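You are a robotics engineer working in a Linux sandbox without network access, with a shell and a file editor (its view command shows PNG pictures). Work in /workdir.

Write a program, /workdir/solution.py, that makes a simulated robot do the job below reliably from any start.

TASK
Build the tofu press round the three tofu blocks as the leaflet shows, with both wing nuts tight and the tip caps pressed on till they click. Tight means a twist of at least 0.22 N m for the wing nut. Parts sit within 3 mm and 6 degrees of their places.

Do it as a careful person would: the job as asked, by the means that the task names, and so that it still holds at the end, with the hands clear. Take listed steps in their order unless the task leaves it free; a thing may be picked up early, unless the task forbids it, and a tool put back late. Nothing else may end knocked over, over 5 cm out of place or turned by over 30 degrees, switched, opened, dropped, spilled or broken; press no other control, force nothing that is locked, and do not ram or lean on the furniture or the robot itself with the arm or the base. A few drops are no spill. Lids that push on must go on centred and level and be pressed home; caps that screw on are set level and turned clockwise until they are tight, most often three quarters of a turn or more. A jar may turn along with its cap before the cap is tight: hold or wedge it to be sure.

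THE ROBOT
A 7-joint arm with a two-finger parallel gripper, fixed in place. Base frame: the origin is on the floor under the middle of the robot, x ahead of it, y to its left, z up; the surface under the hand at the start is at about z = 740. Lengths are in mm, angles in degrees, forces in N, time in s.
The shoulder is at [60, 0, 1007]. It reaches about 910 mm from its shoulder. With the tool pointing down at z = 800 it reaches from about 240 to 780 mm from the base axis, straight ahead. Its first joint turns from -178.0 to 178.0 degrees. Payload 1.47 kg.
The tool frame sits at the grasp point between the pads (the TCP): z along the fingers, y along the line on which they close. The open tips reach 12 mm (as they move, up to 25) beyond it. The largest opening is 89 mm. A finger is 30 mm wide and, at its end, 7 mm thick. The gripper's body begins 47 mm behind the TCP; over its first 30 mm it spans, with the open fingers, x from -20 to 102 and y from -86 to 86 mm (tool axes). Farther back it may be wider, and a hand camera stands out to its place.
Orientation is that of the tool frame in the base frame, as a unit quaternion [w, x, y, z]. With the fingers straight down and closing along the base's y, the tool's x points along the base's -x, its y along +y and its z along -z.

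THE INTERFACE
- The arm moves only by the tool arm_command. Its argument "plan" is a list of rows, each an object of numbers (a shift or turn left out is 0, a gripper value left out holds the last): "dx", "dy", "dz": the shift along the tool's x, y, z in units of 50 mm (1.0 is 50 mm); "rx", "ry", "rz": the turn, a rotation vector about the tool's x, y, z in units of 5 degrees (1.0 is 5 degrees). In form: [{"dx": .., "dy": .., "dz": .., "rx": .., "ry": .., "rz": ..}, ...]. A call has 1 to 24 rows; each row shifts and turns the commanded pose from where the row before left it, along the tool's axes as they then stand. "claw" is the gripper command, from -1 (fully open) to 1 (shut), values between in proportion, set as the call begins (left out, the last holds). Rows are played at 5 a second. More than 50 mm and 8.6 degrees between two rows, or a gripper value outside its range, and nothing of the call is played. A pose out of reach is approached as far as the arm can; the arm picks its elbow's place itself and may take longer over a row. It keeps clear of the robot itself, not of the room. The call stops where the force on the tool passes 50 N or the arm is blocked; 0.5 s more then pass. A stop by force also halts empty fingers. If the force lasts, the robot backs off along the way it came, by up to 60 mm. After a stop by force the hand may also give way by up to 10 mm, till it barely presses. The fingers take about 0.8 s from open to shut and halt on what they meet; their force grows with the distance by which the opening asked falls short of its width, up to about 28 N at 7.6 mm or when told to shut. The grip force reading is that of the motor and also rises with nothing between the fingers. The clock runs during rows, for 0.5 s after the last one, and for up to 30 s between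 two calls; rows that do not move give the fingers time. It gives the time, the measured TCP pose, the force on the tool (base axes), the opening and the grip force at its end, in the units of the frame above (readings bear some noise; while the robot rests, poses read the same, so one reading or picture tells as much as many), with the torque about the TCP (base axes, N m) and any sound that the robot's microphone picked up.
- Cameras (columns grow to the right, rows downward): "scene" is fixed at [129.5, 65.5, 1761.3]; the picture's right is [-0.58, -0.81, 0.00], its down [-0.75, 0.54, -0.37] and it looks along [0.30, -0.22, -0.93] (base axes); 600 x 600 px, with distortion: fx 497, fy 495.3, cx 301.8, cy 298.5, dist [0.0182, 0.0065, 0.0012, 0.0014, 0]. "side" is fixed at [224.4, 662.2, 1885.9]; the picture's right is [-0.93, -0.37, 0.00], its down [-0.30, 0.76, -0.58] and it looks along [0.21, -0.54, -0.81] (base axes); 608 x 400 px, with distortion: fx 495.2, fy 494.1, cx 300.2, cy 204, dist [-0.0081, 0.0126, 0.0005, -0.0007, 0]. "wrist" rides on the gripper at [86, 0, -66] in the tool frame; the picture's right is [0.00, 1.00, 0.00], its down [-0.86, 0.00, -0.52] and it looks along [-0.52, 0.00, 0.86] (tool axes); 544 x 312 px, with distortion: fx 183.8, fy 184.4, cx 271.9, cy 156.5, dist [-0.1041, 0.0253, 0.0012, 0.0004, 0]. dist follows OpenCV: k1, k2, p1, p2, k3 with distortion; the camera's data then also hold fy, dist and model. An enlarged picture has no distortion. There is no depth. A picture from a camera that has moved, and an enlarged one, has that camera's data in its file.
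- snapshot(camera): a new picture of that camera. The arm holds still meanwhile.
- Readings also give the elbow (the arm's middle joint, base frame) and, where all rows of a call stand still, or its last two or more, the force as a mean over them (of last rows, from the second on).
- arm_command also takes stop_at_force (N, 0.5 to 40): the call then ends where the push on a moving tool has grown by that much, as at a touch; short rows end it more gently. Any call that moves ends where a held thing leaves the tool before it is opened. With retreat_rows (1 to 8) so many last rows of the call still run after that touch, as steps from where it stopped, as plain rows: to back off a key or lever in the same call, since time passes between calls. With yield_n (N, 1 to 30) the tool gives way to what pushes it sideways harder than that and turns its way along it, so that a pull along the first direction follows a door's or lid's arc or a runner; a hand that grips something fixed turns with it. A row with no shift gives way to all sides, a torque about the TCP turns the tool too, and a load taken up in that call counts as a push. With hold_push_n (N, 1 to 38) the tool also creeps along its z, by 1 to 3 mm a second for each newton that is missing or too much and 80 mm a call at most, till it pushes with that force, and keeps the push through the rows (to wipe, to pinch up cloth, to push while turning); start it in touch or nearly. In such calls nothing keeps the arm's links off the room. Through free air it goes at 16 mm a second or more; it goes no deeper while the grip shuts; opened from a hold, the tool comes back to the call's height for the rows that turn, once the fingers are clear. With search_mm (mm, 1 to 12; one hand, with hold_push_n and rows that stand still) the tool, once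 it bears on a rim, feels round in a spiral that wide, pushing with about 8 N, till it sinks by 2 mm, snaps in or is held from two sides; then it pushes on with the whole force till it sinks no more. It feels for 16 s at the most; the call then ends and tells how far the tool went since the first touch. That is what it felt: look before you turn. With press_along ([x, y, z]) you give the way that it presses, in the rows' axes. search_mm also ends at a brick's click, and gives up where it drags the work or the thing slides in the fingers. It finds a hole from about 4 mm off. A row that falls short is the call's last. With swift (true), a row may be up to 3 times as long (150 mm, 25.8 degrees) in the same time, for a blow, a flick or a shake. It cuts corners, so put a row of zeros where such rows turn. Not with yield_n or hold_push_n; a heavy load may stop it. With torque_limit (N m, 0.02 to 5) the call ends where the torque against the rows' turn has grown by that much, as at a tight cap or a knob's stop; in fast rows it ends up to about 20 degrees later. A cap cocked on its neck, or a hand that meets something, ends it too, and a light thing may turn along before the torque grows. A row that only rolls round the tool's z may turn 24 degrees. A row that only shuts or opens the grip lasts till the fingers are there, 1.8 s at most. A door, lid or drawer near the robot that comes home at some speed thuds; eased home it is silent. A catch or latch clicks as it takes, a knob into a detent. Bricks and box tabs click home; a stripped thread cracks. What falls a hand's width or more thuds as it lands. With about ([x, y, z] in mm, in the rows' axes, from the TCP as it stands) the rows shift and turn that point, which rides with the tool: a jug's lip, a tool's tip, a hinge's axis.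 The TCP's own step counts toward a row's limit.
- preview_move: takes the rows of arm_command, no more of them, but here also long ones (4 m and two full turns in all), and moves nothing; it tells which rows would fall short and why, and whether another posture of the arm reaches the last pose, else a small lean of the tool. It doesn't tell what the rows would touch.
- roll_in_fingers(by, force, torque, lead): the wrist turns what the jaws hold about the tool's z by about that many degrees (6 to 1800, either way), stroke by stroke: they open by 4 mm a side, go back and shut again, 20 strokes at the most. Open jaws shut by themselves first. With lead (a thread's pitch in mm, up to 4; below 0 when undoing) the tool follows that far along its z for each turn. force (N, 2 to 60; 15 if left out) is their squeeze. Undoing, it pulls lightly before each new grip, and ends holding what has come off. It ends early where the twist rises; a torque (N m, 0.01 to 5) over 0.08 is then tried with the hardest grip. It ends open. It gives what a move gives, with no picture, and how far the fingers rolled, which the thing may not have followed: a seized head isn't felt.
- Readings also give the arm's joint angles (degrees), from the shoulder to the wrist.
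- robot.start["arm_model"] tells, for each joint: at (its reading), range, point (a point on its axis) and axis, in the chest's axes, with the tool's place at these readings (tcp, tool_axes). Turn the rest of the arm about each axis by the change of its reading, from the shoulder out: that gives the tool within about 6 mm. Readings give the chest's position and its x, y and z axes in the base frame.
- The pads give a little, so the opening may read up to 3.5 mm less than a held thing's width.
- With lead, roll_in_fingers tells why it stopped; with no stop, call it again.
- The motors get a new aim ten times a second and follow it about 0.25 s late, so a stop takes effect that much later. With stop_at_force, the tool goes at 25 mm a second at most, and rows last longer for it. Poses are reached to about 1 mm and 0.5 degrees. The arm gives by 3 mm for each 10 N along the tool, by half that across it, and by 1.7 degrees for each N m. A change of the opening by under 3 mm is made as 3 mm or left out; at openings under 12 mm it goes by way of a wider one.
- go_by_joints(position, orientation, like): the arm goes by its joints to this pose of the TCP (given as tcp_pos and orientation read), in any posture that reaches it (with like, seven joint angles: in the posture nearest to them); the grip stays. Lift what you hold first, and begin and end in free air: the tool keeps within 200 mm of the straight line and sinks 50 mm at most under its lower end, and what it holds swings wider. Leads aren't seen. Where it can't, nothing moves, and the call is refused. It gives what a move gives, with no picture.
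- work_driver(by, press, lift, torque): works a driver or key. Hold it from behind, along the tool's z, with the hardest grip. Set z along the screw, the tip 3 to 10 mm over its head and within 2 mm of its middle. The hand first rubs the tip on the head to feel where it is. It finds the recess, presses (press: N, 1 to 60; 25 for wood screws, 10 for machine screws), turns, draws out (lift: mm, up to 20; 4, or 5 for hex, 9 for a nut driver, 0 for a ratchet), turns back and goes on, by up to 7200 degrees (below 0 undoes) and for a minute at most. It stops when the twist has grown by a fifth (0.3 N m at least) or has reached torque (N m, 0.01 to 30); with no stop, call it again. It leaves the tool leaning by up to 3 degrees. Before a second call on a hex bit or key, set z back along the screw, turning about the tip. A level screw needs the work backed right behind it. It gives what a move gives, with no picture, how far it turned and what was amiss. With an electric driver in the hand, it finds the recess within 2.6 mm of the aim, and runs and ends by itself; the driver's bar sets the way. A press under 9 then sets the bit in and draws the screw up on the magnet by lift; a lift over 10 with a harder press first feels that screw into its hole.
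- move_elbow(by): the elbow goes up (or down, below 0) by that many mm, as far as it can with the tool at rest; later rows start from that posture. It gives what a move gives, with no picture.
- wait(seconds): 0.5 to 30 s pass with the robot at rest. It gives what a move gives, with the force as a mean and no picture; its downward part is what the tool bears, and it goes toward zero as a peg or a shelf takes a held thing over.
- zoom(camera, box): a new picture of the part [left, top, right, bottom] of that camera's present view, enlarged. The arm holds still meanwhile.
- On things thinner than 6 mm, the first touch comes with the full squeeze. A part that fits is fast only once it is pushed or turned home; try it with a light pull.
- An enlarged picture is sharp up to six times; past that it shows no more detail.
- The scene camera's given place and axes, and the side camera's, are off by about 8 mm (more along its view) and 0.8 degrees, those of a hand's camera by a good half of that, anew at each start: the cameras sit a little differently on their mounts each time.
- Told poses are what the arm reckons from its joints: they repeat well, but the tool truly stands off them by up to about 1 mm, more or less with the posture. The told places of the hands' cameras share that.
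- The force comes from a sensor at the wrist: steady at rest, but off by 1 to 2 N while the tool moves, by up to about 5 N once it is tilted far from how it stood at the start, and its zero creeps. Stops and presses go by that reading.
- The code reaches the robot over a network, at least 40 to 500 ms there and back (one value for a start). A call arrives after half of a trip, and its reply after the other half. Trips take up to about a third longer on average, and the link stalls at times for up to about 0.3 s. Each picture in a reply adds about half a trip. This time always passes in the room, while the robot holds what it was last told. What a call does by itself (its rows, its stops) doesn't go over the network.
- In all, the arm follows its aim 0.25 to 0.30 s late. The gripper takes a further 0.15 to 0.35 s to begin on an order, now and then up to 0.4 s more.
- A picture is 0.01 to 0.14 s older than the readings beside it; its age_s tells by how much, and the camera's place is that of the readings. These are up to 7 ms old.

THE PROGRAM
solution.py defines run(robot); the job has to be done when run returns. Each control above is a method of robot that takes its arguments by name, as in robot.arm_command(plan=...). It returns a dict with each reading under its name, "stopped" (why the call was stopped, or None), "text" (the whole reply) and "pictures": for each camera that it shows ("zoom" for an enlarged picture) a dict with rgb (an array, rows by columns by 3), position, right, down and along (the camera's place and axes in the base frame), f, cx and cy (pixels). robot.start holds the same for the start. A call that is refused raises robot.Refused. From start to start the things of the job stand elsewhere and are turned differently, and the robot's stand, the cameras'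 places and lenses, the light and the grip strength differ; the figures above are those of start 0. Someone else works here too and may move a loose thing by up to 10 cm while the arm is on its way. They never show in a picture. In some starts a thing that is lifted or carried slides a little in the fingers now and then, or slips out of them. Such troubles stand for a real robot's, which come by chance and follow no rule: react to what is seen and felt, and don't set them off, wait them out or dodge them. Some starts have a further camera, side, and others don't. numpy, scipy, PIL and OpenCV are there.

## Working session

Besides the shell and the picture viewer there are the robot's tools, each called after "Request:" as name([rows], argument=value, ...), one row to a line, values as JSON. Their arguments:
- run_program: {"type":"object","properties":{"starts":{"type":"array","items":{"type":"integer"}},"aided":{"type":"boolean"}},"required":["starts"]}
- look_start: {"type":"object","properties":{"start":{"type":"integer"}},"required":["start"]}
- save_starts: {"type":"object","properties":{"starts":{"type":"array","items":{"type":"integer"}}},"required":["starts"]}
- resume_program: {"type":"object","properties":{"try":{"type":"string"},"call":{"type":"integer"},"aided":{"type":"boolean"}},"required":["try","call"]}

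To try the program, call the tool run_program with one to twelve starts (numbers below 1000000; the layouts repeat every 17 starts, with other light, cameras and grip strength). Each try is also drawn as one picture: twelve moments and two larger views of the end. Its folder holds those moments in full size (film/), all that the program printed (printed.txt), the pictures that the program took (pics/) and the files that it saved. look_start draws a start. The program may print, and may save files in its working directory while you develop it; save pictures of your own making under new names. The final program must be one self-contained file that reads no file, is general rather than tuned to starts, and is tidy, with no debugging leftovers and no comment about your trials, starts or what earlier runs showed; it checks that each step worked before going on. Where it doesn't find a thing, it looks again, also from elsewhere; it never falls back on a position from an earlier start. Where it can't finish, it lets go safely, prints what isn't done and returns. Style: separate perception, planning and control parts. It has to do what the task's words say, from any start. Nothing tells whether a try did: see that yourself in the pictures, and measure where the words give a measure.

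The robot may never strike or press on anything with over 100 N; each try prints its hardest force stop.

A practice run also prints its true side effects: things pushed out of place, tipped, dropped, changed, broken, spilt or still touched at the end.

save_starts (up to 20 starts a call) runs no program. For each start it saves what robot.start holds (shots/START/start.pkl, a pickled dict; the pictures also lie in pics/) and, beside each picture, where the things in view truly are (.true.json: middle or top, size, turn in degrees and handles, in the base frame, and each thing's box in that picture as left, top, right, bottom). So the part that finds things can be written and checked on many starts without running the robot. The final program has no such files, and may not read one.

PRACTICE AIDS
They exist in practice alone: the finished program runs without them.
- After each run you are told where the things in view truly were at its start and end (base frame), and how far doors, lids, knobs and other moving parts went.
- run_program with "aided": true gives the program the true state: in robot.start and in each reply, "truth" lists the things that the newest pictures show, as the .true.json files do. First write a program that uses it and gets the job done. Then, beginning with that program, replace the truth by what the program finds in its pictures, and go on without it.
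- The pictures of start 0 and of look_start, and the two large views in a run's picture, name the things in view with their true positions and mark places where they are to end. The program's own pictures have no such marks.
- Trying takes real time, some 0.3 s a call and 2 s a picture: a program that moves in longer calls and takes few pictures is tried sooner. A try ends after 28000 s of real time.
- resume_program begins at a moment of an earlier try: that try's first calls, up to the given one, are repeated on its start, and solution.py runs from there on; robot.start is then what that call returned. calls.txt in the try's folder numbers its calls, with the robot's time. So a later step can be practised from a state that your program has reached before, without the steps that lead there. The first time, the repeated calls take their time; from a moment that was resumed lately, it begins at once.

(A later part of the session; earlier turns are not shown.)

```bash
cd /workdir && cat src/d_detect.py src/e_plan.py
```

```text
from c_fit import *  # BUILD-DROP

# ======================================================================================
# Perception: finding things
# ======================================================================================

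GOOD, SURE = 0.36, 0.48

# Ranges of redness, yellowness and brightness, and how much a colour stands out from what lies round it.
COLOURS = {
    "mat": ((-0.08, -0.08, -0.55), (0.06, 0.06, 0.7), 0.6),
    "paper": ((0.07, 0.07, -0.8), (0.27, 0.27, 1.2), 0.2),
    "slate": ((-0.02, -0.1, -1.6), (0.16, 0.14, -0.5), 0.3),
    "steel": ((0.08, 0.03, -0.8), (0.22, 0.22, 1.2), 0.4),
    "white": ((0.09, 0.08, -0.15), (0.22, 0.22, 1.2), 0.6),
    "cream": ((0.13, 0.2, -1.1), (0.33, 0.44, 0.9), 0.6),
    "wood": ((0.32, 0.38, -1.7), (0.75, 1.0, 0.7), 0.1),
    "dark wood": ((0.27, 0.08, -2.3), (0.85, 0.65, -0.5), 0.2),
    "brass": ((0.15, 0.8, -2.0), (0.8, 3.5, 1.2), 0.5),
    "black": ((-0.1, -0.15, -4.0), (0.24, 0.18, -0.85), 0.6),
}


def likeness(view, pixels, colour):
    """How much the picture has a colour at these pixels, from 0 to 1."""
    low, high, _ = COLOURS[colour]
    values = view.colours(pixels)
    beyond = np.maximum(np.maximum(low - values, values - high), 0) / (0.05 + 0.1 * np.abs(values) + [0, 0, 0.15])
    return np.exp(-(beyond ** 2).sum(-1))


def mat_tint(views, points):
    """The colour of the pale blue mats, which is the reference for all others."""
    values = np.vstack([view.colours(view.project(points[view.shows(points)])[0]) + view.tint for view in views])
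    values = values[values[:, 2] > np.median(values[:, 2])]
    warmth = values[:, 0] + values[:, 1]
    return np.median(values[warmth < np.percentile(warmth, 2) + 0.12], 0)


def edge_maps(view, pixels):
    """How clear an edge is in each of 8 directions, shrunk so that so many pixels become two."""
    shrink = 2.0 ** (-max(0, round(2 * np.log2(pixels / 2))) / 2)
    if shrink not in view.cache:
        tone = view.tone
        if shrink < 1:
            tone = cv2.resize(cv2.GaussianBlur(tone, (0, 0), 0.6 / shrink), None, fx=shrink, fy=shrink)
        across, down = (cv2.Sobel(tone, -1, *order) / 8 for order in ((1, 0), (0, 1)))
        xx, xy, yy = (np.einsum("ijk,ijk->ij", a, b) / 3 for a, b in ((across, across), (across, down), (down, down)))
        angles = (np.pi * np.arange(8) / 8).astype(np.float32)
        slopes = [np.sqrt(np.abs(c * c * xx + 2 * c * s * xy + s * s * yy)) for c, s in zip(np.cos(angles), np.sin(angles))]
        clear = (np.maximum(slopes[i] - slopes[i - 4] - 0.8, 0) for i in range(8))
        maps = view.cache[shrink] = np.array([np.uint8(255 * c / (c + EdgeMatch.HALF_CONTRAST)) for c in clear])
        maps[:, [0, -1]] = maps[:, :, [0, -1]] = 0
    return view.cache[shrink], shrink


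def edge_scores(shape, views, positions, rotation, step):
    """How well the edges of a shape, turned so, are borne out at each of some nearby positions."""
    middle = pose(positions.mean(0), rotation)
    total = np.zeros(len(positions))
    for view in views:
        camera = view.camera
        points, tangents, _, weights, _ = shape.seen_from(apply(inverse(middle), camera[:3, 3]))
        pick = np.searchsorted(np.cumsum(weights), weights.sum() * (np.arange(90) + 0.5) / 90)
        points, tangents = points[pick] @ rotation.T, tangents[pick] @ rotation.T
        pixels, depth = view.project(middle[:3, 3] + points)
        along = view.project(middle[:3, 3] + points + 0.1 * tangents)[0] - pixels
        directions = np.round(np.arctan2(-along[:, 0], along[:, 1]) * 8 / np.pi).astype(int) % 8
        maps, shrink = edge_maps(view, step * view.focal / depth.mean())
        lens = np.array([[view.focal, 0, view.centre[0] + 0.5], [0, view.focal, view.centre[1] + 0.5], [0, 0, 1 / shrink]])
        lens = lens @ camera[:3, :3].T
        u, v, w = np.float32(lens @ (positions - camera[:3, 3]).T)[:, :, None] + np.float32(lens @ points.T)[:, None]
        rows, columns = maps.shape[1:]
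        index = np.clip(v / w, 0, rows - 1).astype(int) * columns + np.clip(u / w, 0, columns - 1).astype(int)
        total += maps.ravel()[index + directions * rows * columns].mean(1)
    return total / (255 * len(views))


def resting_rotations(kind, up):
    """The rotations that have a direction of the part upward, in steps that suit its size."""
    level = abs(up[2]) == 1
    period = 180 if level or (kind.reversible and max(up) == 1) else 360
    count = 1 if level and kind.round else int(np.ceil(np.radians(period) * kind.radius / kind.grain / 1.3))
    return [turn(Z, period * i / count) @ turn_between(up, Z) for i in range(count)]


def has_colour(kind, views, positions, rotation):
    """At which positions the views agree that something has the part's colour."""
    core = 0.8 * (kind.shape.corners @ rotation[:2].T).max(0).min()
    ring = np.array([core * turn(Z, a)[:, 0] for a in range(0, 360, 45)] + [0 * Z])
    shown = np.array([view.shows(positions) for view in views])
    agreeing = np.zeros(len(positions))
    for view, seen in zip(views, shown):
        agreeing[seen] += likeness(view, view.project(positions[seen, None] + ring)[0], kind.colour).mean(1) > 0.25
    return (agreeing >= min(2, len(views))) & (agreeing >= 0.6 * shown.sum(0))


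def judged(kind, frame, views, reaches, prior=None, play=0.1):
    """The fit of a part that starts at a pose, with its colour and the gaps in its outline taken into account."""
    fit = fit_shape(kind.shape, frame, views, reaches, prior, play)
    colours, closed = [], []
    for view, match in zip(views, fit.matches):
        step = (match.normals * np.maximum(1.6 / match.scale, 2.2)[:, None])[match.outline]
        inside, outside = (likeness(view, match.pixels[match.outline] + side * step, kind.colour) for side in (-1, 1))
        colours += list((0.25 + 0.75 * inside) * (1 - COLOURS[kind.colour][2] * outside))
        closed += list(np.minimum(match.support[match.outline] / 0.2, 1))
    shown = min(1.0, np.mean(sorted(match.share for match in fit.matches)[-2:]) / 0.7)
    fit.frame, fit.looks = kind.righted(fit.frame), float(shown * np.sqrt(np.mean(colours or 0)) * np.mean(closed or 0))
    return fit


def guesses(kind, views, spots, ups):
    """Rough poses of a part that rests on one of the spots, the likeliest first."""
    found = []
    for up in ups:
        rotations = resting_rotations(kind, up)
        positions = spots + kind.below(rotations[0]) * Z
        positions = positions[has_colour(kind, views, positions, rotations[0])]
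        cells = np.unique(np.floor(positions[:, :2] / 130), axis=0, return_inverse=True)[1].ravel()
        for near in (positions[cells == cell] for cell in np.unique(cells)):
            seeing = sorted(views, key=lambda view: -round(view.shows(near).mean(), 1))
            seeing = seeing[:2] + [view for view in seeing[2:4] if view.shows(near).mean() > 0.8]
            for rotation in rotations:
                scores = edge_scores(kind.shape, seeing, near, rotation, kind.grain)
                for _ in range(3):
                    best = scores.argmax()
                    found.append((scores[best], pose(near[best], rotation)))
                    scores[np.linalg.norm(near - near[best], axis=1) < 3 * kind.grain] = 0
    return [frame for score, frame in sorted(found, key=lambda item: -item[0]) if score > 0.1]


def merit(kind, fit, floor):
    """A fit's score, or 0 if the part would reach below the floor."""
    return fit.score * (fit.frame[2, 3] - kind.below(fit.frame) > floor)


def polished(kind, frame, views, floor, play=0.1):
    """The best fit near a pose. Tilted starts get it out of false matches; lying flat is favoured."""
    value = functools.partial(merit, kind, floor=floor - 3 - 10 * play)
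    best = judged(kind, frame, views, (2.5, 1.5, 1, 0.6), play=play)
    turns = [turn(axis, angle) for axis in (X, Y) for angle in (-15, 15)] + [turn(Y, 180)] * (kind is CAP)
    for _ in range(3 if kind.places else 0):
        other = max((judged(kind, best.frame @ pose(rotation=rotation), views, (3, 2, 1.5, 1, 0.6), play=play)
                     for rotation in turns), key=value)
        if value(other) < value(best) + 0.005:
            break
        best = other
    best = judged(kind, best.frame, views, (0.6, 0.4, 0.3), play=play)
    level = kind.levelled(best.frame)
    flat = judged(kind, level, views, (2.5, 1.5, 1, 0.6, 0.4, 0.3), (level, stiffness(10, (0.03, 0.03, 15))), play)
    best = flat if value(flat) > 0.94 * value(best) else best
    best.looks *= value(best) > 0
    return best


def find(kind, views, spots, count=1, known=(), play=0.15):
    """Good fits of up to so many parts that rest on the spots, apart from the known things."""
    frames, fits, floor = guesses(kind, views, spots, kind.rests + kind.leans)[:900], [], spots[:, 2].min()

    def is_free(frame):
        things = list(known) + [(kind.shape, fit.frame) for fit in fits]
        return not any(overlap(kind.shape, frame, shape, place) for shape, place in things)

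    for _ in range(count + 7):
        frames = list(itertools.dropwhile(lambda frame: not is_free(frame), frames))
        if not frames or sum(fit.score > SURE for fit in fits) >= count:
            break
        group, rest = [], []
        for frame in frames:
            if np.linalg.norm(frame[:3, 3] - frames[0][:3, 3]) > 5 * kind.grain:
                rest.append(frame)
            elif len(group) < 8 and all(kind.mismatch(frame, other) > 1.4 * kind.grain for other in group):
                group.append(frame)
        frames, reaches = rest, kind.grain * np.array([0.8, 0.6, 0.4, 0.25])
        rough = max((judged(kind, frame, views, reaches, (frame, stiffness(kind.grain + 5 * play, 15)), play)
                     for frame in group), key=lambda fit: merit(kind, fit, floor - 4 - 10 * play))
        fit = polished(kind, rough.frame, views, floor, play) if rough.score > GOOD / 3 else rough
        if fit.score > GOOD and is_free(fit.frame):
            fits.append(fit)
    return sorted(fits, key=lambda fit: -fit.score)[:count]


def overlap(shape, frame, other, place):
    """Whether two things would stand in one another."""
    between = inverse(place) @ frame
    return any(b.touches(apply(into, np.vstack([a.skin, a.cores])), -3.0)
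               for a, b, into in ((shape, other, between), (other, shape, inverse(between))))


def calibrate(views, frame):
    """Finds the base and the camera's true mount together, from views of the base from all sides."""
    steps = grid(np.arange(-20, 21, 2), np.arange(-20, 21, 2), np.arange(-36, 37, 4))
    singles = []
    for view in views:
        positions = frame[:3, 3] + steps @ turn_between(Z, view.camera[:3, 3] - frame[:3, 3]).T
        rotations = [turn(Z, angle) @ frame[:3, :3] for angle in np.arange(-3, 3.1, 1)]
        scores = np.array([edge_scores(BASE.shape, [view], positions, rotation, 2.2) for rotation in rotations])
        i, j = np.unravel_index(scores.argmax(), scores.shape)
        start = pose(positions[j], rotations[i])
        singles.append(fit_shape(BASE.shape, start, [view], (2, 1.5, 1, 0.6), (start, stiffness(10, 2))).frame)
    mount = views[0].mount
    looks = [inverse(view.camera) @ single for view, single in zip(views, singles)]
    for reach in (None, None, None, 1.0, 0.7, 0.5, 0.4, 0.4):
        matrix, pull = np.diag([0, 0, 0, 1e8, 1e8, 0, 0, 0, 0, 0, 0, 0]) + 1e-3 * np.eye(12), np.zeros(12)
        pull[3:5] = 1e8 * np.cross(frame[:3, 2], Z)[:2]
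        for view, look in zip(views, looks):
            match = EdgeMatch(BASE.shape, frame, view, reach or 1)
            offsets, trust = match.offsets, match.trust(reach / 2) if reach else match.weight
            if reach is None:
                seen = view.project(apply(view.camera @ look @ inverse(frame), match.points))[0]
                offsets = ((seen - match.pixels) * match.normals).sum(1) * match.scale
            rows = np.hstack([match.jacobian(frame[:3, 3]),
                              -match.jacobian(view.camera[:3, 3]) @ np.kron(np.eye(2), view.tool[:3, :3])])
            matrix += (rows.T * trust) @ rows
            pull += (rows.T * trust) @ offsets
        step = np.linalg.solve(matrix, pull)
        frame, mount = nudged(frame, step), nudged(mount, step[6:])
        for view in views:
            view.mount = mount
    return fit_shape(BASE.shape, frame, views, ()), mount
from d_detect import *  # BUILD-DROP

# ======================================================================================
# Planning: the arm's reach, the room that the hand needs, viewpoints and ways
# ======================================================================================


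class Kinematics:
    """The arm's geometry. Postures keep the elbow straight above the arm's line."""

    FREE = [0, 1, 3, 4, 5, 6]
    FARTHEST_BACK, LEAST_ELBOW_BEND, LEAST_WRIST_BEND = -34.0, 37.0, 10.0

    def __init__(self, start):
        model = start["arm_model"]
        chest = pose(start["chest position"], np.transpose(start["chest axes"]))
        self.at = np.array(model["at"], float)
        self.low, self.high = (np.array(model["range"], float) + [6, -6]).T
        self.low[[1, 3]] = self.FARTHEST_BACK, self.LEAST_ELBOW_BEND
        self.points = apply(chest, model["point"])
        self.axes = unit(np.array(model["axis"]) @ chest[:3, :3].T)
        self.tool = chest @ pose(model["tcp"], Rotation.from_matrix(np.transpose(model["tool_axes"])).as_matrix())
        self.shoulder = self.points[0]
        self.twists = np.zeros((7, 4, 4))
        for twist, point, axis in zip(self.twists, self.points, self.axes):
            twist[:3, :3] = np.cross(np.eye(3), axis)
            twist[:3, 3] = np.cross(point, axis)

    def forward(self, joints):
        """The tool's pose, and each joint's point and axis."""
        angles = np.radians(joints - self.at)[:, None, None]
        steps = np.eye(4) + np.sin(angles) * self.twists + (1 - np.cos(angles)) * (self.twists @ self.twists)
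        links = np.array(list(itertools.accumulate(steps, np.matmul)))
        return (links[-1] @ self.tool, np.einsum("nij,nj->ni", links[:, :3, :3], self.points) + links[:, :3, 3],
                np.einsum("nij,nj->ni", links[:, :3, :3], self.axes))

    def outward(self, point):
        """The level direction from the shoulder to a point."""
        return unit((point - self.shoulder) * [1, 1, 0])

    def solve(self, goal):
        """The joint angles for a pose of the tool, or None if it is out of easy reach."""
        flange = goal[:3, 3] - goal[:3, 2] * (self.tool[:3, 2] @ (self.tool[:3, 3] - self.points[5]))
        if np.linalg.norm(flange - self.shoulder) > 730 or np.linalg.norm((flange - self.shoulder)[:2]) < 190:
            return None
        bearing = heading(flange - self.shoulder)
        upright = turn_between(goal[:3, 2], -Z) @ goal[:3, 0]
        joints = np.array([bearing, 0, 0, 110, 0, 70, wrap(bearing - heading(upright))], float)
        for _ in range(30):
            tool, points, axes = self.forward(joints)
            error = np.concatenate([goal[:3, 3] - tool[:3, 3],
                                    200 * cv2.Rodrigues(goal[:3, :3] @ tool[:3, :3].T)[0].ravel()])
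            if np.linalg.norm(error) < 0.3:
                joints = wrap(joints)
                easy = abs(joints[5]) > self.LEAST_WRIST_BEND and abs(joints[4]) < 110
                return joints if easy and (joints > self.low).all() and (joints < self.high).all() else None
            jacobian = np.hstack([np.cross(axes, tool[:3, 3] - points), 200 * axes])[self.FREE]
            step = np.degrees(np.linalg.solve(jacobian @ jacobian.T + 30 * np.eye(6), jacobian @ error))
            joints[self.FREE] += step * min(1.0, 25 / np.abs(step).max())
        return None

    def balls(self, joints):
        """Centres of balls that cover the wrist (the first four) and the forearm."""
        tool, points, _ = self.forward(joints)
        wrist = [tool[:3, 3] - back * tool[:3, 2] for back in (185, 225, 265)]
        return np.array(wrist + [points[5] + share * (points[3] - points[5]) for share in (0, 0.2, 0.4, 0.7)])


@dataclass(eq=False)
class Part:
    """One part: where it was last seen, and its place in the press once it is built in."""

    kind: Kind
    frame: np.ndarray
    place: np.ndarray = None


class World:
    """What is known to stand on the table."""

    ARM_RADIUS = 62.0

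    def __init__(self, kinematics, table):
        self.kinematics, self.table = kinematics, table
        self.base = None
        self.mats, self.fixtures, self.parts = [], [], []
        self.column = Shape(40).rod(0, 0, 72, -400, 70), pose(kinematics.shoulder)

    def set_base(self, frame):
        for part in self.parts:
            if part.place is not None:
                part.frame = frame @ inverse(self.base) @ part.frame
        self.base = frame

    def things(self, without=None):
        """Shapes and poses of the base and the parts."""
        found = [(part.kind.shape, part.frame) for part in self.parts if part is not without]
        return found + ([(BASE.shape, self.base)] if self.base is not None else [])

    def obstacles(self, without=None):
        return self.things(without) + self.mats + self.fixtures + [self.column]

    def ground(self, points):
        """The height of the table or mat under points."""
        height = np.full(np.shape(points)[:-1], self.table)
        for shape, frame in self.mats:
            inside = (np.abs(apply(inverse(frame), points)[..., :2]) < shape.corners.max(0)[:2]).all(-1)
            height = np.where(inside, self.table + MAT_THICKNESS, height)
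        return height

    def is_clear(self, shape, frame, margin, obstacles):
        """Whether a shape keeps a margin from the table and from the obstacles."""
        points = apply(frame, shape.skin)
        if points[:, 2].min() < self.table + margin:
            return False
        for other, place in obstacles:
            local = apply(inverse(place), points)
            if (local.min(0) > other.bounds[1] + margin).any() or (local.max(0) < other.bounds[0] - margin).any():
                continue
            if other.touches(local, margin) or shape.touches(apply(inverse(frame) @ place, other.skin), margin):
                return False
        return True

    def arm_is_clear(self, joints, obstacles):
        balls = self.kinematics.balls(joints)
        if balls[:, 2].min() < self.table + self.ARM_RADIUS + 10:
            return False
        return not any(shape.touches(apply(inverse(frame), balls), self.ARM_RADIUS) for shape, frame in obstacles)

    def posture(self, tool, opening, margin, obstacles):
        """Joint angles for a pose at which hand and arm are clear of the obstacles, or None."""
        if not self.is_clear(gripper_shape(opening), tool, margin, obstacles):
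            return None
        joints = self.kinematics.solve(tool)
        return joints if joints is not None and self.arm_is_clear(joints, obstacles) else None


def pointing_down(yaw):
    """The tool's axes with the fingers straight down and the camera toward a heading."""
    return turn(Z, yaw) @ np.diag([1.0, -1.0, -1.0])


def leaning(bearing, tilt):
    """The direction that leans from straight up toward a heading."""
    return turn(Z, bearing) @ turn(Y, tilt) @ Z


def plan_view(world, target, distance, wish, rolls=(0, 40, -40, 80, -80, 120, -120), unlike=(), subject=None):
    """A tool pose from which the camera sees a point, from about the wished direction, or None."""
    sight = CAMERA_MOUNT[:3, :3] @ unit([0, -0.3, 1])
    bearing = heading(world.kinematics.outward(target))
    others = [leaning(a, tilt) for tilt in (12, 24, 36, 48) for a in range(0, 360, 30)]
    obstacles = world.obstacles()
    for direction in [wish] + sorted(others, key=lambda d: angle_between(d, wish)):
        eye = target + distance * direction
        if any(angle_between(direction, d) < 22 for d in unlike):
            continue
        if subject and any(shape.hides(apply(inverse(frame), eye), apply(inverse(frame), [target + 15 * direction]), 3)[0]
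                           for shape, frame in world.things(subject) + world.fixtures):
            continue
        for roll in rolls:
            axes = pointing_down(bearing + roll)
            axes = turn_between(axes @ sight, -direction) @ axes
            tool = pose(eye - axes @ CAMERA_MOUNT[:3, 3], axes)
            if world.posture(tool, WIDEST, 25, obstacles) is not None:
                return tool
    return None


def plan_way(world, joints, goal, opening, load=None, part=None):
    """Poses and postures that lead by joint moves to a goal, as low as is clear; None if there are none.

    The load is the pose in the tool frame of a part that is carried.
    """
    kinematics, obstacles = world.kinematics, world.obstacles(part)
    start, end = kinematics.forward(joints)[0], kinematics.solve(goal)
    bodies = [(gripper_shape(opening), np.eye(4))] + ([(part.kind.shape, load)] if part else [])

    def raised(tool, height):
        for inward in (0, 25, 60, 120, -40):
            lifted = shifted(tool, (height - tool[2, 3]) * Z - inward * kinematics.outward(tool[:3, 3]))
            posture = kinematics.solve(lifted)
            if posture is not None:
                return [(lifted, posture)]
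        return []

    def is_clear(a, b):
        for share in spaced(0, 1, 1 / (np.abs((b - a) * [9, 9, 9, 7, 4, 4, 2]).max() / 12 + 1))[1:-1]:
            posture = a + share * (b - a)
            tool = kinematics.forward(posture)[0]
            margin = min(22.0, 0.25 * min(gap(tool, start)[0], gap(tool, goal)[0]) - 1)
            if not (all(world.is_clear(shape, tool @ at, margin, obstacles) for shape, at in bodies)
                    and (margin < 10 or world.arm_is_clear(posture, obstacles))):
                return False
        return True

    if end is None:
        return None
    for height in world.table + np.array([0, 130, 170, 210, 250, 300, 360, 430]):
        way = [step for tool in (start, goal) if height > tool[2, 3] + 10 for step in raised(tool, height)]
        way.append((goal, end))
        postures = [joints] + [posture for _, posture in way]
        if all(is_clear(a, b) for a, b in zip(postures, postures[1:])):
            return way
    return None
```

```bash
cd /workdir && cat src/f_grasp.py src/g_control.py solution.py; cat tools/load.py tools/resid.py
```

```text
from e_plan import *  # BUILD-DROP
from f_grasp import *  # BUILD-DROP

# ======================================================================================
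# Control: the arm, the gripper and the wrist camera
# ======================================================================================


class Setback(Exception):
    """A step did not work out."""


class Arm:
    """Moves the tool. It keeps track of the commanded pose, from which the rows of a call count."""

    def __init__(self, robot):
        self.robot, self.state = robot, robot.start
        self.aim = self.tool

    @property
    def tool(self):
        return pose(self.state["tcp_pos"], Rotation.from_quat(np.roll(self.state["orientation"], -1)).as_matrix())

    @property
    def joints(self):
        return np.array(self.state["joint angles"], float)

    @property
    def opening(self):
        return float(self.state["grip_width"])

    @property
    def squeeze(self):
        return float(self.state["grasp_force"])

    @property
    def force(self):
        return np.array(self.state.get("mean force", self.state["wrist_force"]), float)

    @staticmethod
    def _rows(start, goal, speed, spin):
        shift, rotation = goal[:3, 3] - start[:3, 3], turn_vector(start[:3, :3].T @ goal[:3, :3])
        angle = np.linalg.norm(rotation)
        count = int(np.ceil(max(np.linalg.norm(shift) / (speed / 5), angle / (spin / 5), 1)))
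        rows = []
        for i in range(count):
            local = shift @ start[:3, :3] @ turn(rotation, angle * i / count)
            values = np.concatenate([local / 50, rotation / 5]) / count
            rows.append(dict(zip(("dx", "dy", "dz", "rx", "ry", "rz"), values.tolist())))
        return rows

    def move(self, *goals, speed=120.0, spin=35.0, settle=2, **options):
        """Goes through poses in straight lines (mm and degrees a second). Returns why it stopped, if it did."""
        starts = (self.aim,) + goals[:-1]
        rows = [row for a, b in zip(starts, goals) for row in self._rows(a, b, speed, spin)] + [{}] * settle
        for first in range(0, len(rows), 24):
            self.state = self.robot.arm_command(plan=rows[first:first + 24], **options)
            if self.state["stopped"]:
                break
        tool, goal = self.tool, goals[-1]
        line = unit(goal[:3, 3] - starts[-1][:3, 3])
        if self.state["stopped"] and set(options) == {"stop_at_force"}:
            self.aim = shifted(goal, line * (line @ (tool[:3, 3] - goal[:3, 3])))
        elif self.state["stopped"] or {"hold_push_n", "yield_n"} & set(options):
            self.aim = tool
        elif np.linalg.norm(self.force) > 4 or gap(starts[-1], goal)[0] < 1.5:
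            self.aim = goal
        else:
            error = np.concatenate([tool[:3, 3] - goal[:3, 3], np.radians(turn_vector(tool @ inverse(goal)))])
            self.aim = nudged(goal, error * (0.5 if np.linalg.norm(error[:3]) < 1.2 else 0.9))
        return self.state["stopped"]

    def swing(self, goal, joints):
        """Goes to a pose by the joints. Returns why it stopped, if it did."""
        orientation = np.roll(Rotation.from_matrix(goal[:3, :3]).as_quat(), 1)
        try:
            self.state = self.robot.go_by_joints(position=goal[:3, 3].tolist(), orientation=orientation.tolist(),
                                                 like=joints.tolist())
        except self.robot.Refused as refusal:
            return str(refusal)
        self.aim = self.tool
        return self.state["stopped"]

    def grip(self, opening):
        claw = float(np.clip(1 - 2 * opening / WIDEST, -1, 1))
        self.state = self.robot.arm_command(plan=[{}], claw=claw)

    def rest(self):
        self.state = self.robot.wait(seconds=0.5)


class Camera:
    """Takes enlarged pictures with the wrist camera."""

    FIELD = np.array([1.5, 0.85])
    SHARPEST = 6.0

    def __init__(self, arm):
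        self.arm, self.mount = arm, CAMERA_MOUNT
        lens = arm.robot.start["pictures"]["wrist"]
        self.size = np.array(lens["rgb"].shape[1::-1], float)
        self.matrix = np.array([[lens["f"], 0, lens["cx"]], [0, lens.get("fy", lens["f"]), lens["cy"]], [0, 0, 1]])
        self.distortion = np.array(lens.get("dist", np.zeros(5)), float)
        self.offsets = []

    def _zoom(self, low, high):
        """The picture of a box given in undistorted picture coordinates at a depth of 1."""
        rays = grid(np.linspace(low[0], high[0], 3), np.linspace(low[1], high[1], 3), [1])
        pixels = cv2.projectPoints(rays, np.zeros(3), np.zeros(3), self.matrix, self.distortion)[0][:, 0]
        box = np.clip([pixels.min(0) - 1, pixels.max(0) + 1], 0, self.size)
        return self.arm.robot.zoom(camera="wrist", box=box.ravel().tolist())["pictures"]["zoom"]

    def _tool_at(self, picture):
        """The tool's pose from the camera's told place, which is finer than the arm's reading."""
        axes = Rotation.from_matrix(np.transpose([picture["right"], picture["down"], picture["along"]]))
        tool = pose(picture["position"], axes.as_matrix()) @ inverse(CAMERA_MOUNT)
        if len(self.offsets) < 15:
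            self.offsets.append(self.arm.tool[:3, 3] - tool[:3, 3])
        return shifted(tool, np.median(self.offsets, 0))

    def view(self, points=None, tiles=1):
        """A view that shows the given points (or all ahead of the fingers), pieced from so many pictures."""
        low, high = -self.FIELD, self.FIELD * [1, 0.2]
        if points is not None:
            local = apply(inverse(self.arm.tool @ self.mount), points)
            flat = np.clip(local[:, :2] / np.maximum(local[:, 2:], 5), -self.FIELD, self.FIELD)
            low, high = flat.min(0), flat.max(0)
        whole = self.size / self.matrix[0, 0]
        layouts = [np.array([across, down]) for across in range(1, tiles + 1) for down in range(1, tiles // across + 1)]
        zooms = [min(self.SHARPEST, *(whole * layout / (high - low + 1e-6))) for layout in layouts]
        best = int(np.argmax([zoom * 0.97 ** layout.prod() for zoom, layout in zip(zooms, layouts)]))
        layout, span = layouts[best], np.minimum(whole * layouts[best] / zooms[best], 2 * self.FIELD)
        low = np.clip((low + high - span) / 2, -self.FIELD, self.FIELD - span)
        cells = grid(range(layout[0]), range(layout[1]))
        pictures = [self._zoom(low + span * cell / layout, low + span * (cell + 1) / layout) for cell in cells]
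        rgb, focal, centre = pictures[0]["rgb"], pictures[0]["f"], (pictures[0]["cx"], pictures[0]["cy"])
        if len(pictures) > 1:
            focal = max(picture["f"] for picture in pictures)
            centre, size = -low * focal, (span * focal).astype(int)
            rgb = np.zeros((size[1], size[0], 3), np.uint8)
            for cell, picture in zip(cells, pictures):
                scale = focal / picture["f"]
                warp = np.column_stack([scale * np.eye(2), centre - scale * np.array([picture["cx"], picture["cy"]])])
                left, top = (size * cell / layout).astype(int)
                rgb[top:, left:] = cv2.warpAffine(picture["rgb"], warp, size.tolist(), flags=cv2.INTER_CUBIC,
                                                  borderMode=cv2.BORDER_REPLICATE)[top:, left:]
        return View(rgb, focal, centre, self._tool_at(pictures[-1]), self.mount, self.arm.opening)
import sys,pickle,time; sys.path.insert(0,'/workdir/src')
from g_control import *
def run(robot):
    t0=time.time()
    arm=Arm(robot); cam=Camera(arm); kin=Kinematics(robot.start); w=World(kin,740.); out=[]
    truth={}; K={k.name:k for k in LEAFLET_ORDER}
    for t in robot.start['truth']:
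        truth.setdefault(t['name'],[]).append(np.array(t['centre']))
        if t['name'] in K: w.parts.append(Part(K[t['name']],pose(t['centre'],turn(Z,t['yaw']))))
        elif 'base' in t['name']: w.base=pose(np.array(t['centre'])-75*Z,turn(Z,t['yaw']))
    def go(tool):
        if tool is None: print('noview'); return False
        way=plan_way(w,arm.joints,tool,WIDEST)
        if way is None: print('noway'); return False
        for T,q in way:
            r=arm.swing(T,q)
            if r: print(r[:60],T[:3,3].round(),q.round(),arm.joints.round()); return False
        arm.rest(); return True
    def keep(tag,v): out.append((tag,cv2.imencode('.png',v.rgb)[1],v.focal,v.centre,v.tool,v.opening))
    c=robot.start['pictures']['scene']; aimp=c['position']+c['along']*(740-c['position'][2])/c['along'][2]
    b=heading(kin.outward(aimp))
    for db,r,pitch in ((-28,400,27),(0,460,45),(28,400,27)):
        if go(pose(kin.shoulder*[1,1,0]+turn(Z,b+db)@[r,0,1210],pointing_down(b+db/2)@turn(Y,pitch))): keep('over',cam.view(None,4))
    B=truth['tofu press base'][0]*[1,1,0]+[0,0,790]; b=heading(kin.outward(B))
    ring=lambda c,r,h: np.array([c+turn(Z,a)@[r,0,z] for a in range(0,360,30) for z in h])
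    for az,tilt,roll in ((-100,25,-130),(-70,28,-60),(180,25,0),(0,12,0),(70,28,60),(100,25,130)):
        if go(plan_view(w,B,370,leaning(b+az,tilt),rolls=(roll,roll*.7))): keep('base',cam.view(np.vstack([ring(B,140,[-45]),ring(B,105,[100])]),2))
    def scan(tag,C,rad,dist,dirs,tiles,h,subject=None):
        b=heading(kin.outward(C)); used=[]
        for az,tilt in dirs:
            T=plan_view(w,C,dist,leaning(b+az,tilt),unlike=used,subject=subject)
            if go(T): used.append((T@CAMERA_MOUNT)[:3,3]-C); keep(tag,cam.view(ring(C,rad,h),tiles))
    D=((-90,22),(180,18),(90,22))
    scan('walls',np.mean(truth['short wall'],0)*[1,1,0]+[0,0,750],210,470,D,4,[0,30])
    small=np.array(sum((truth.get(k,[]) for k in ('nylon washer','wing nut','tip cap','press block','drain plate')),[]))
    scan('near',(small.min(0)+small.max(0))/2,210,470,D,4,[0,30]); scan('far',np.mean(truth['tofu block'],0),210,470,D,4,[0,30])
    for i,p in enumerate(sorted(w.parts,key=lambda p:heading(p.frame[:3,3]))):
        if 'wall' in p.kind.name and i%2: continue
        r=p.kind.radius; scan(('close',p.kind.name,tuple(p.frame[:3,3])),p.frame[:3,3],r+12,165+r,((-110,24),(110,24)),1,[-r/3,r/3],p)
    pickle.dump((out,robot.start['truth']),open('survey.pkl','wb')); print(round(time.time()-t0),round(time.process_time()))
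import sys,pickle,glob,os,time
sys.path[:0]=['/workdir/src','/workdir/tools']
os.environ['OMP_NUM_THREADS']=os.environ['OPENBLAS_NUM_THREADS']='1'
from c_fit import *
from montage import montage
cv2.setNumThreads(1)
np.set_printoptions(suppress=True,linewidth=170,precision=2)
STARTS=sorted(int(os.path.basename(f)[:-4]) for f in glob.glob('/workdir/data/survey/*.pkl'))
def load(s,mount=CAMERA_MOUNT,only=None):
    out,truth=pickle.load(open(f'/workdir/data/survey/{s}.pkl','rb')); V={}
    for tag,png,f,c,tool,w in out:
        if only and (tag if isinstance(tag,str) else tag[0]) not in only: continue
        V.setdefault(tag,[]).append(View(cv2.imdecode(png,1),f,c,tool,mount,w))
    return V,truth
def show(view,items=(),k=1,g=.7):
    a=cv2.resize((255*(view.rgb[:,:,::-1]/255)**g).astype(np.uint8),None,fx=k,fy=k,interpolation=cv2.INTER_CUBIC)
    for shape,frame in items:
        m=EdgeMatch(shape,frame,view,.4)
        for p,s in zip(m.pixels,m.support): cv2.circle(a,tuple(int(v) for v in np.round(((p+.5)*k-.5)*8)),7,(0,255,0) if s>.3 else (0,0,255),-1,cv2.LINE_AA,3)
    return a
def crop(view,shape,frame,size=160,draw=True):
    p=view.project(apply(frame,shape.corners))[0]; c=(p.min(0)+p.max(0))/2; r=max((p.max(0)-p.min(0)).max()*.7,8); k=size/2/r
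    M=np.array([[k,0,size/2-k*c[0]],[0,k,size/2-k*c[1]]])
    a=cv2.warpAffine((255*(view.rgb[:,:,::-1]/255)**.7).astype(np.uint8),M,(size,size),flags=cv2.INTER_CUBIC)
    if draw:
        m=EdgeMatch(shape,frame,view,.4)
        for q,s in zip(m.pixels@M[:,:2].T+M[:,2],m.support): cv2.circle(a,tuple(int(v) for v in np.round(q*8)),7,(0,255,0) if s>.3 else (0,0,255),-1,cv2.LINE_AA,3)
    return a
from load import *
from d_detect import *
K={k.name:k for k in LEAFLET_ORDER}
R=pickle.load(open('../data/ref.pkl','rb')); C=pickle.load(open('../data/close.pkl','rb')); S={}; ims=[]
for s in STARTS:
    V,truth=load(s,R[s]['mount'],['close']); txt=''
    for n,f,sc,tag in C[s]:
        k=K[n]
        if sys.argv[1:] and n[:2] not in sys.argv[1:]: continue
        for v in V[tag]: v.tint=R[s]['tint']
        g=polished(k,f,V[tag],740); t=[t for t in truth if tuple(t['centre'])==tag[2]][0]; tilt=angle_between(g.frame[:3,2],Z)
        if abs(tilt-t.get('tilt',0))>1.5 or g.score<.5: txt+=f" {n[:2]} {g.score:.2f} tilt {tilt:.1f}/{t.get('tilt',0)}"; ims+=[crop(v,k.shape,g.frame,200) for v in V[tag]]
        if k is CAP: txt+=f" cap {g.score:.2f}/{judged(k,g.frame@pose(rotation=turn(Y,180)),V[tag],(1,.6,.4,.3)).score:.2f} t{tilt:.0f}"
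        S.setdefault((n,'dz'),[]).append(g.frame[2,3]-t['centre'][2]-R[s]['base'][2,3]+740)
        for v in V[tag]:
            m=EdgeMatch(k.shape,g.frame,v,.6); L=apply(inverse(g.frame),m.points)
            for p,o,off,su in zip(L,m.outline,m.offsets,m.support):
                if su<.3: continue
                r=np.hypot(*p[:2])
                if k.on_post and (r<9.2 or k.round): key=(round(r),round(abs(p[2]) if k.reversible else p[2]) if abs(p[2]-round(p[2]))<.02 or k is NUT or abs(p[2])>6 else 'side')
                else: key=tuple(np.abs(np.abs(p)-k.shape.bounds[1])<(1.8 if k is TOFU else .6))
                S.setdefault((n,str(np.array(key).tolist())+('o' if o else '')),[]).append(off)
    print(s,txt)
last=None
for (n,key),v in sorted(S.items()):
    if len(v)>60 or key=='dz': print(('\n'+n+':' if n!=last else ''),key.replace('True','1').replace('False','0').replace(' ',''),f'{np.median(v):.2f}~{np.std(v):.2f}',end=''); last=n
if ims: montage(ims[:48],'/tmp/m.png',8)
```

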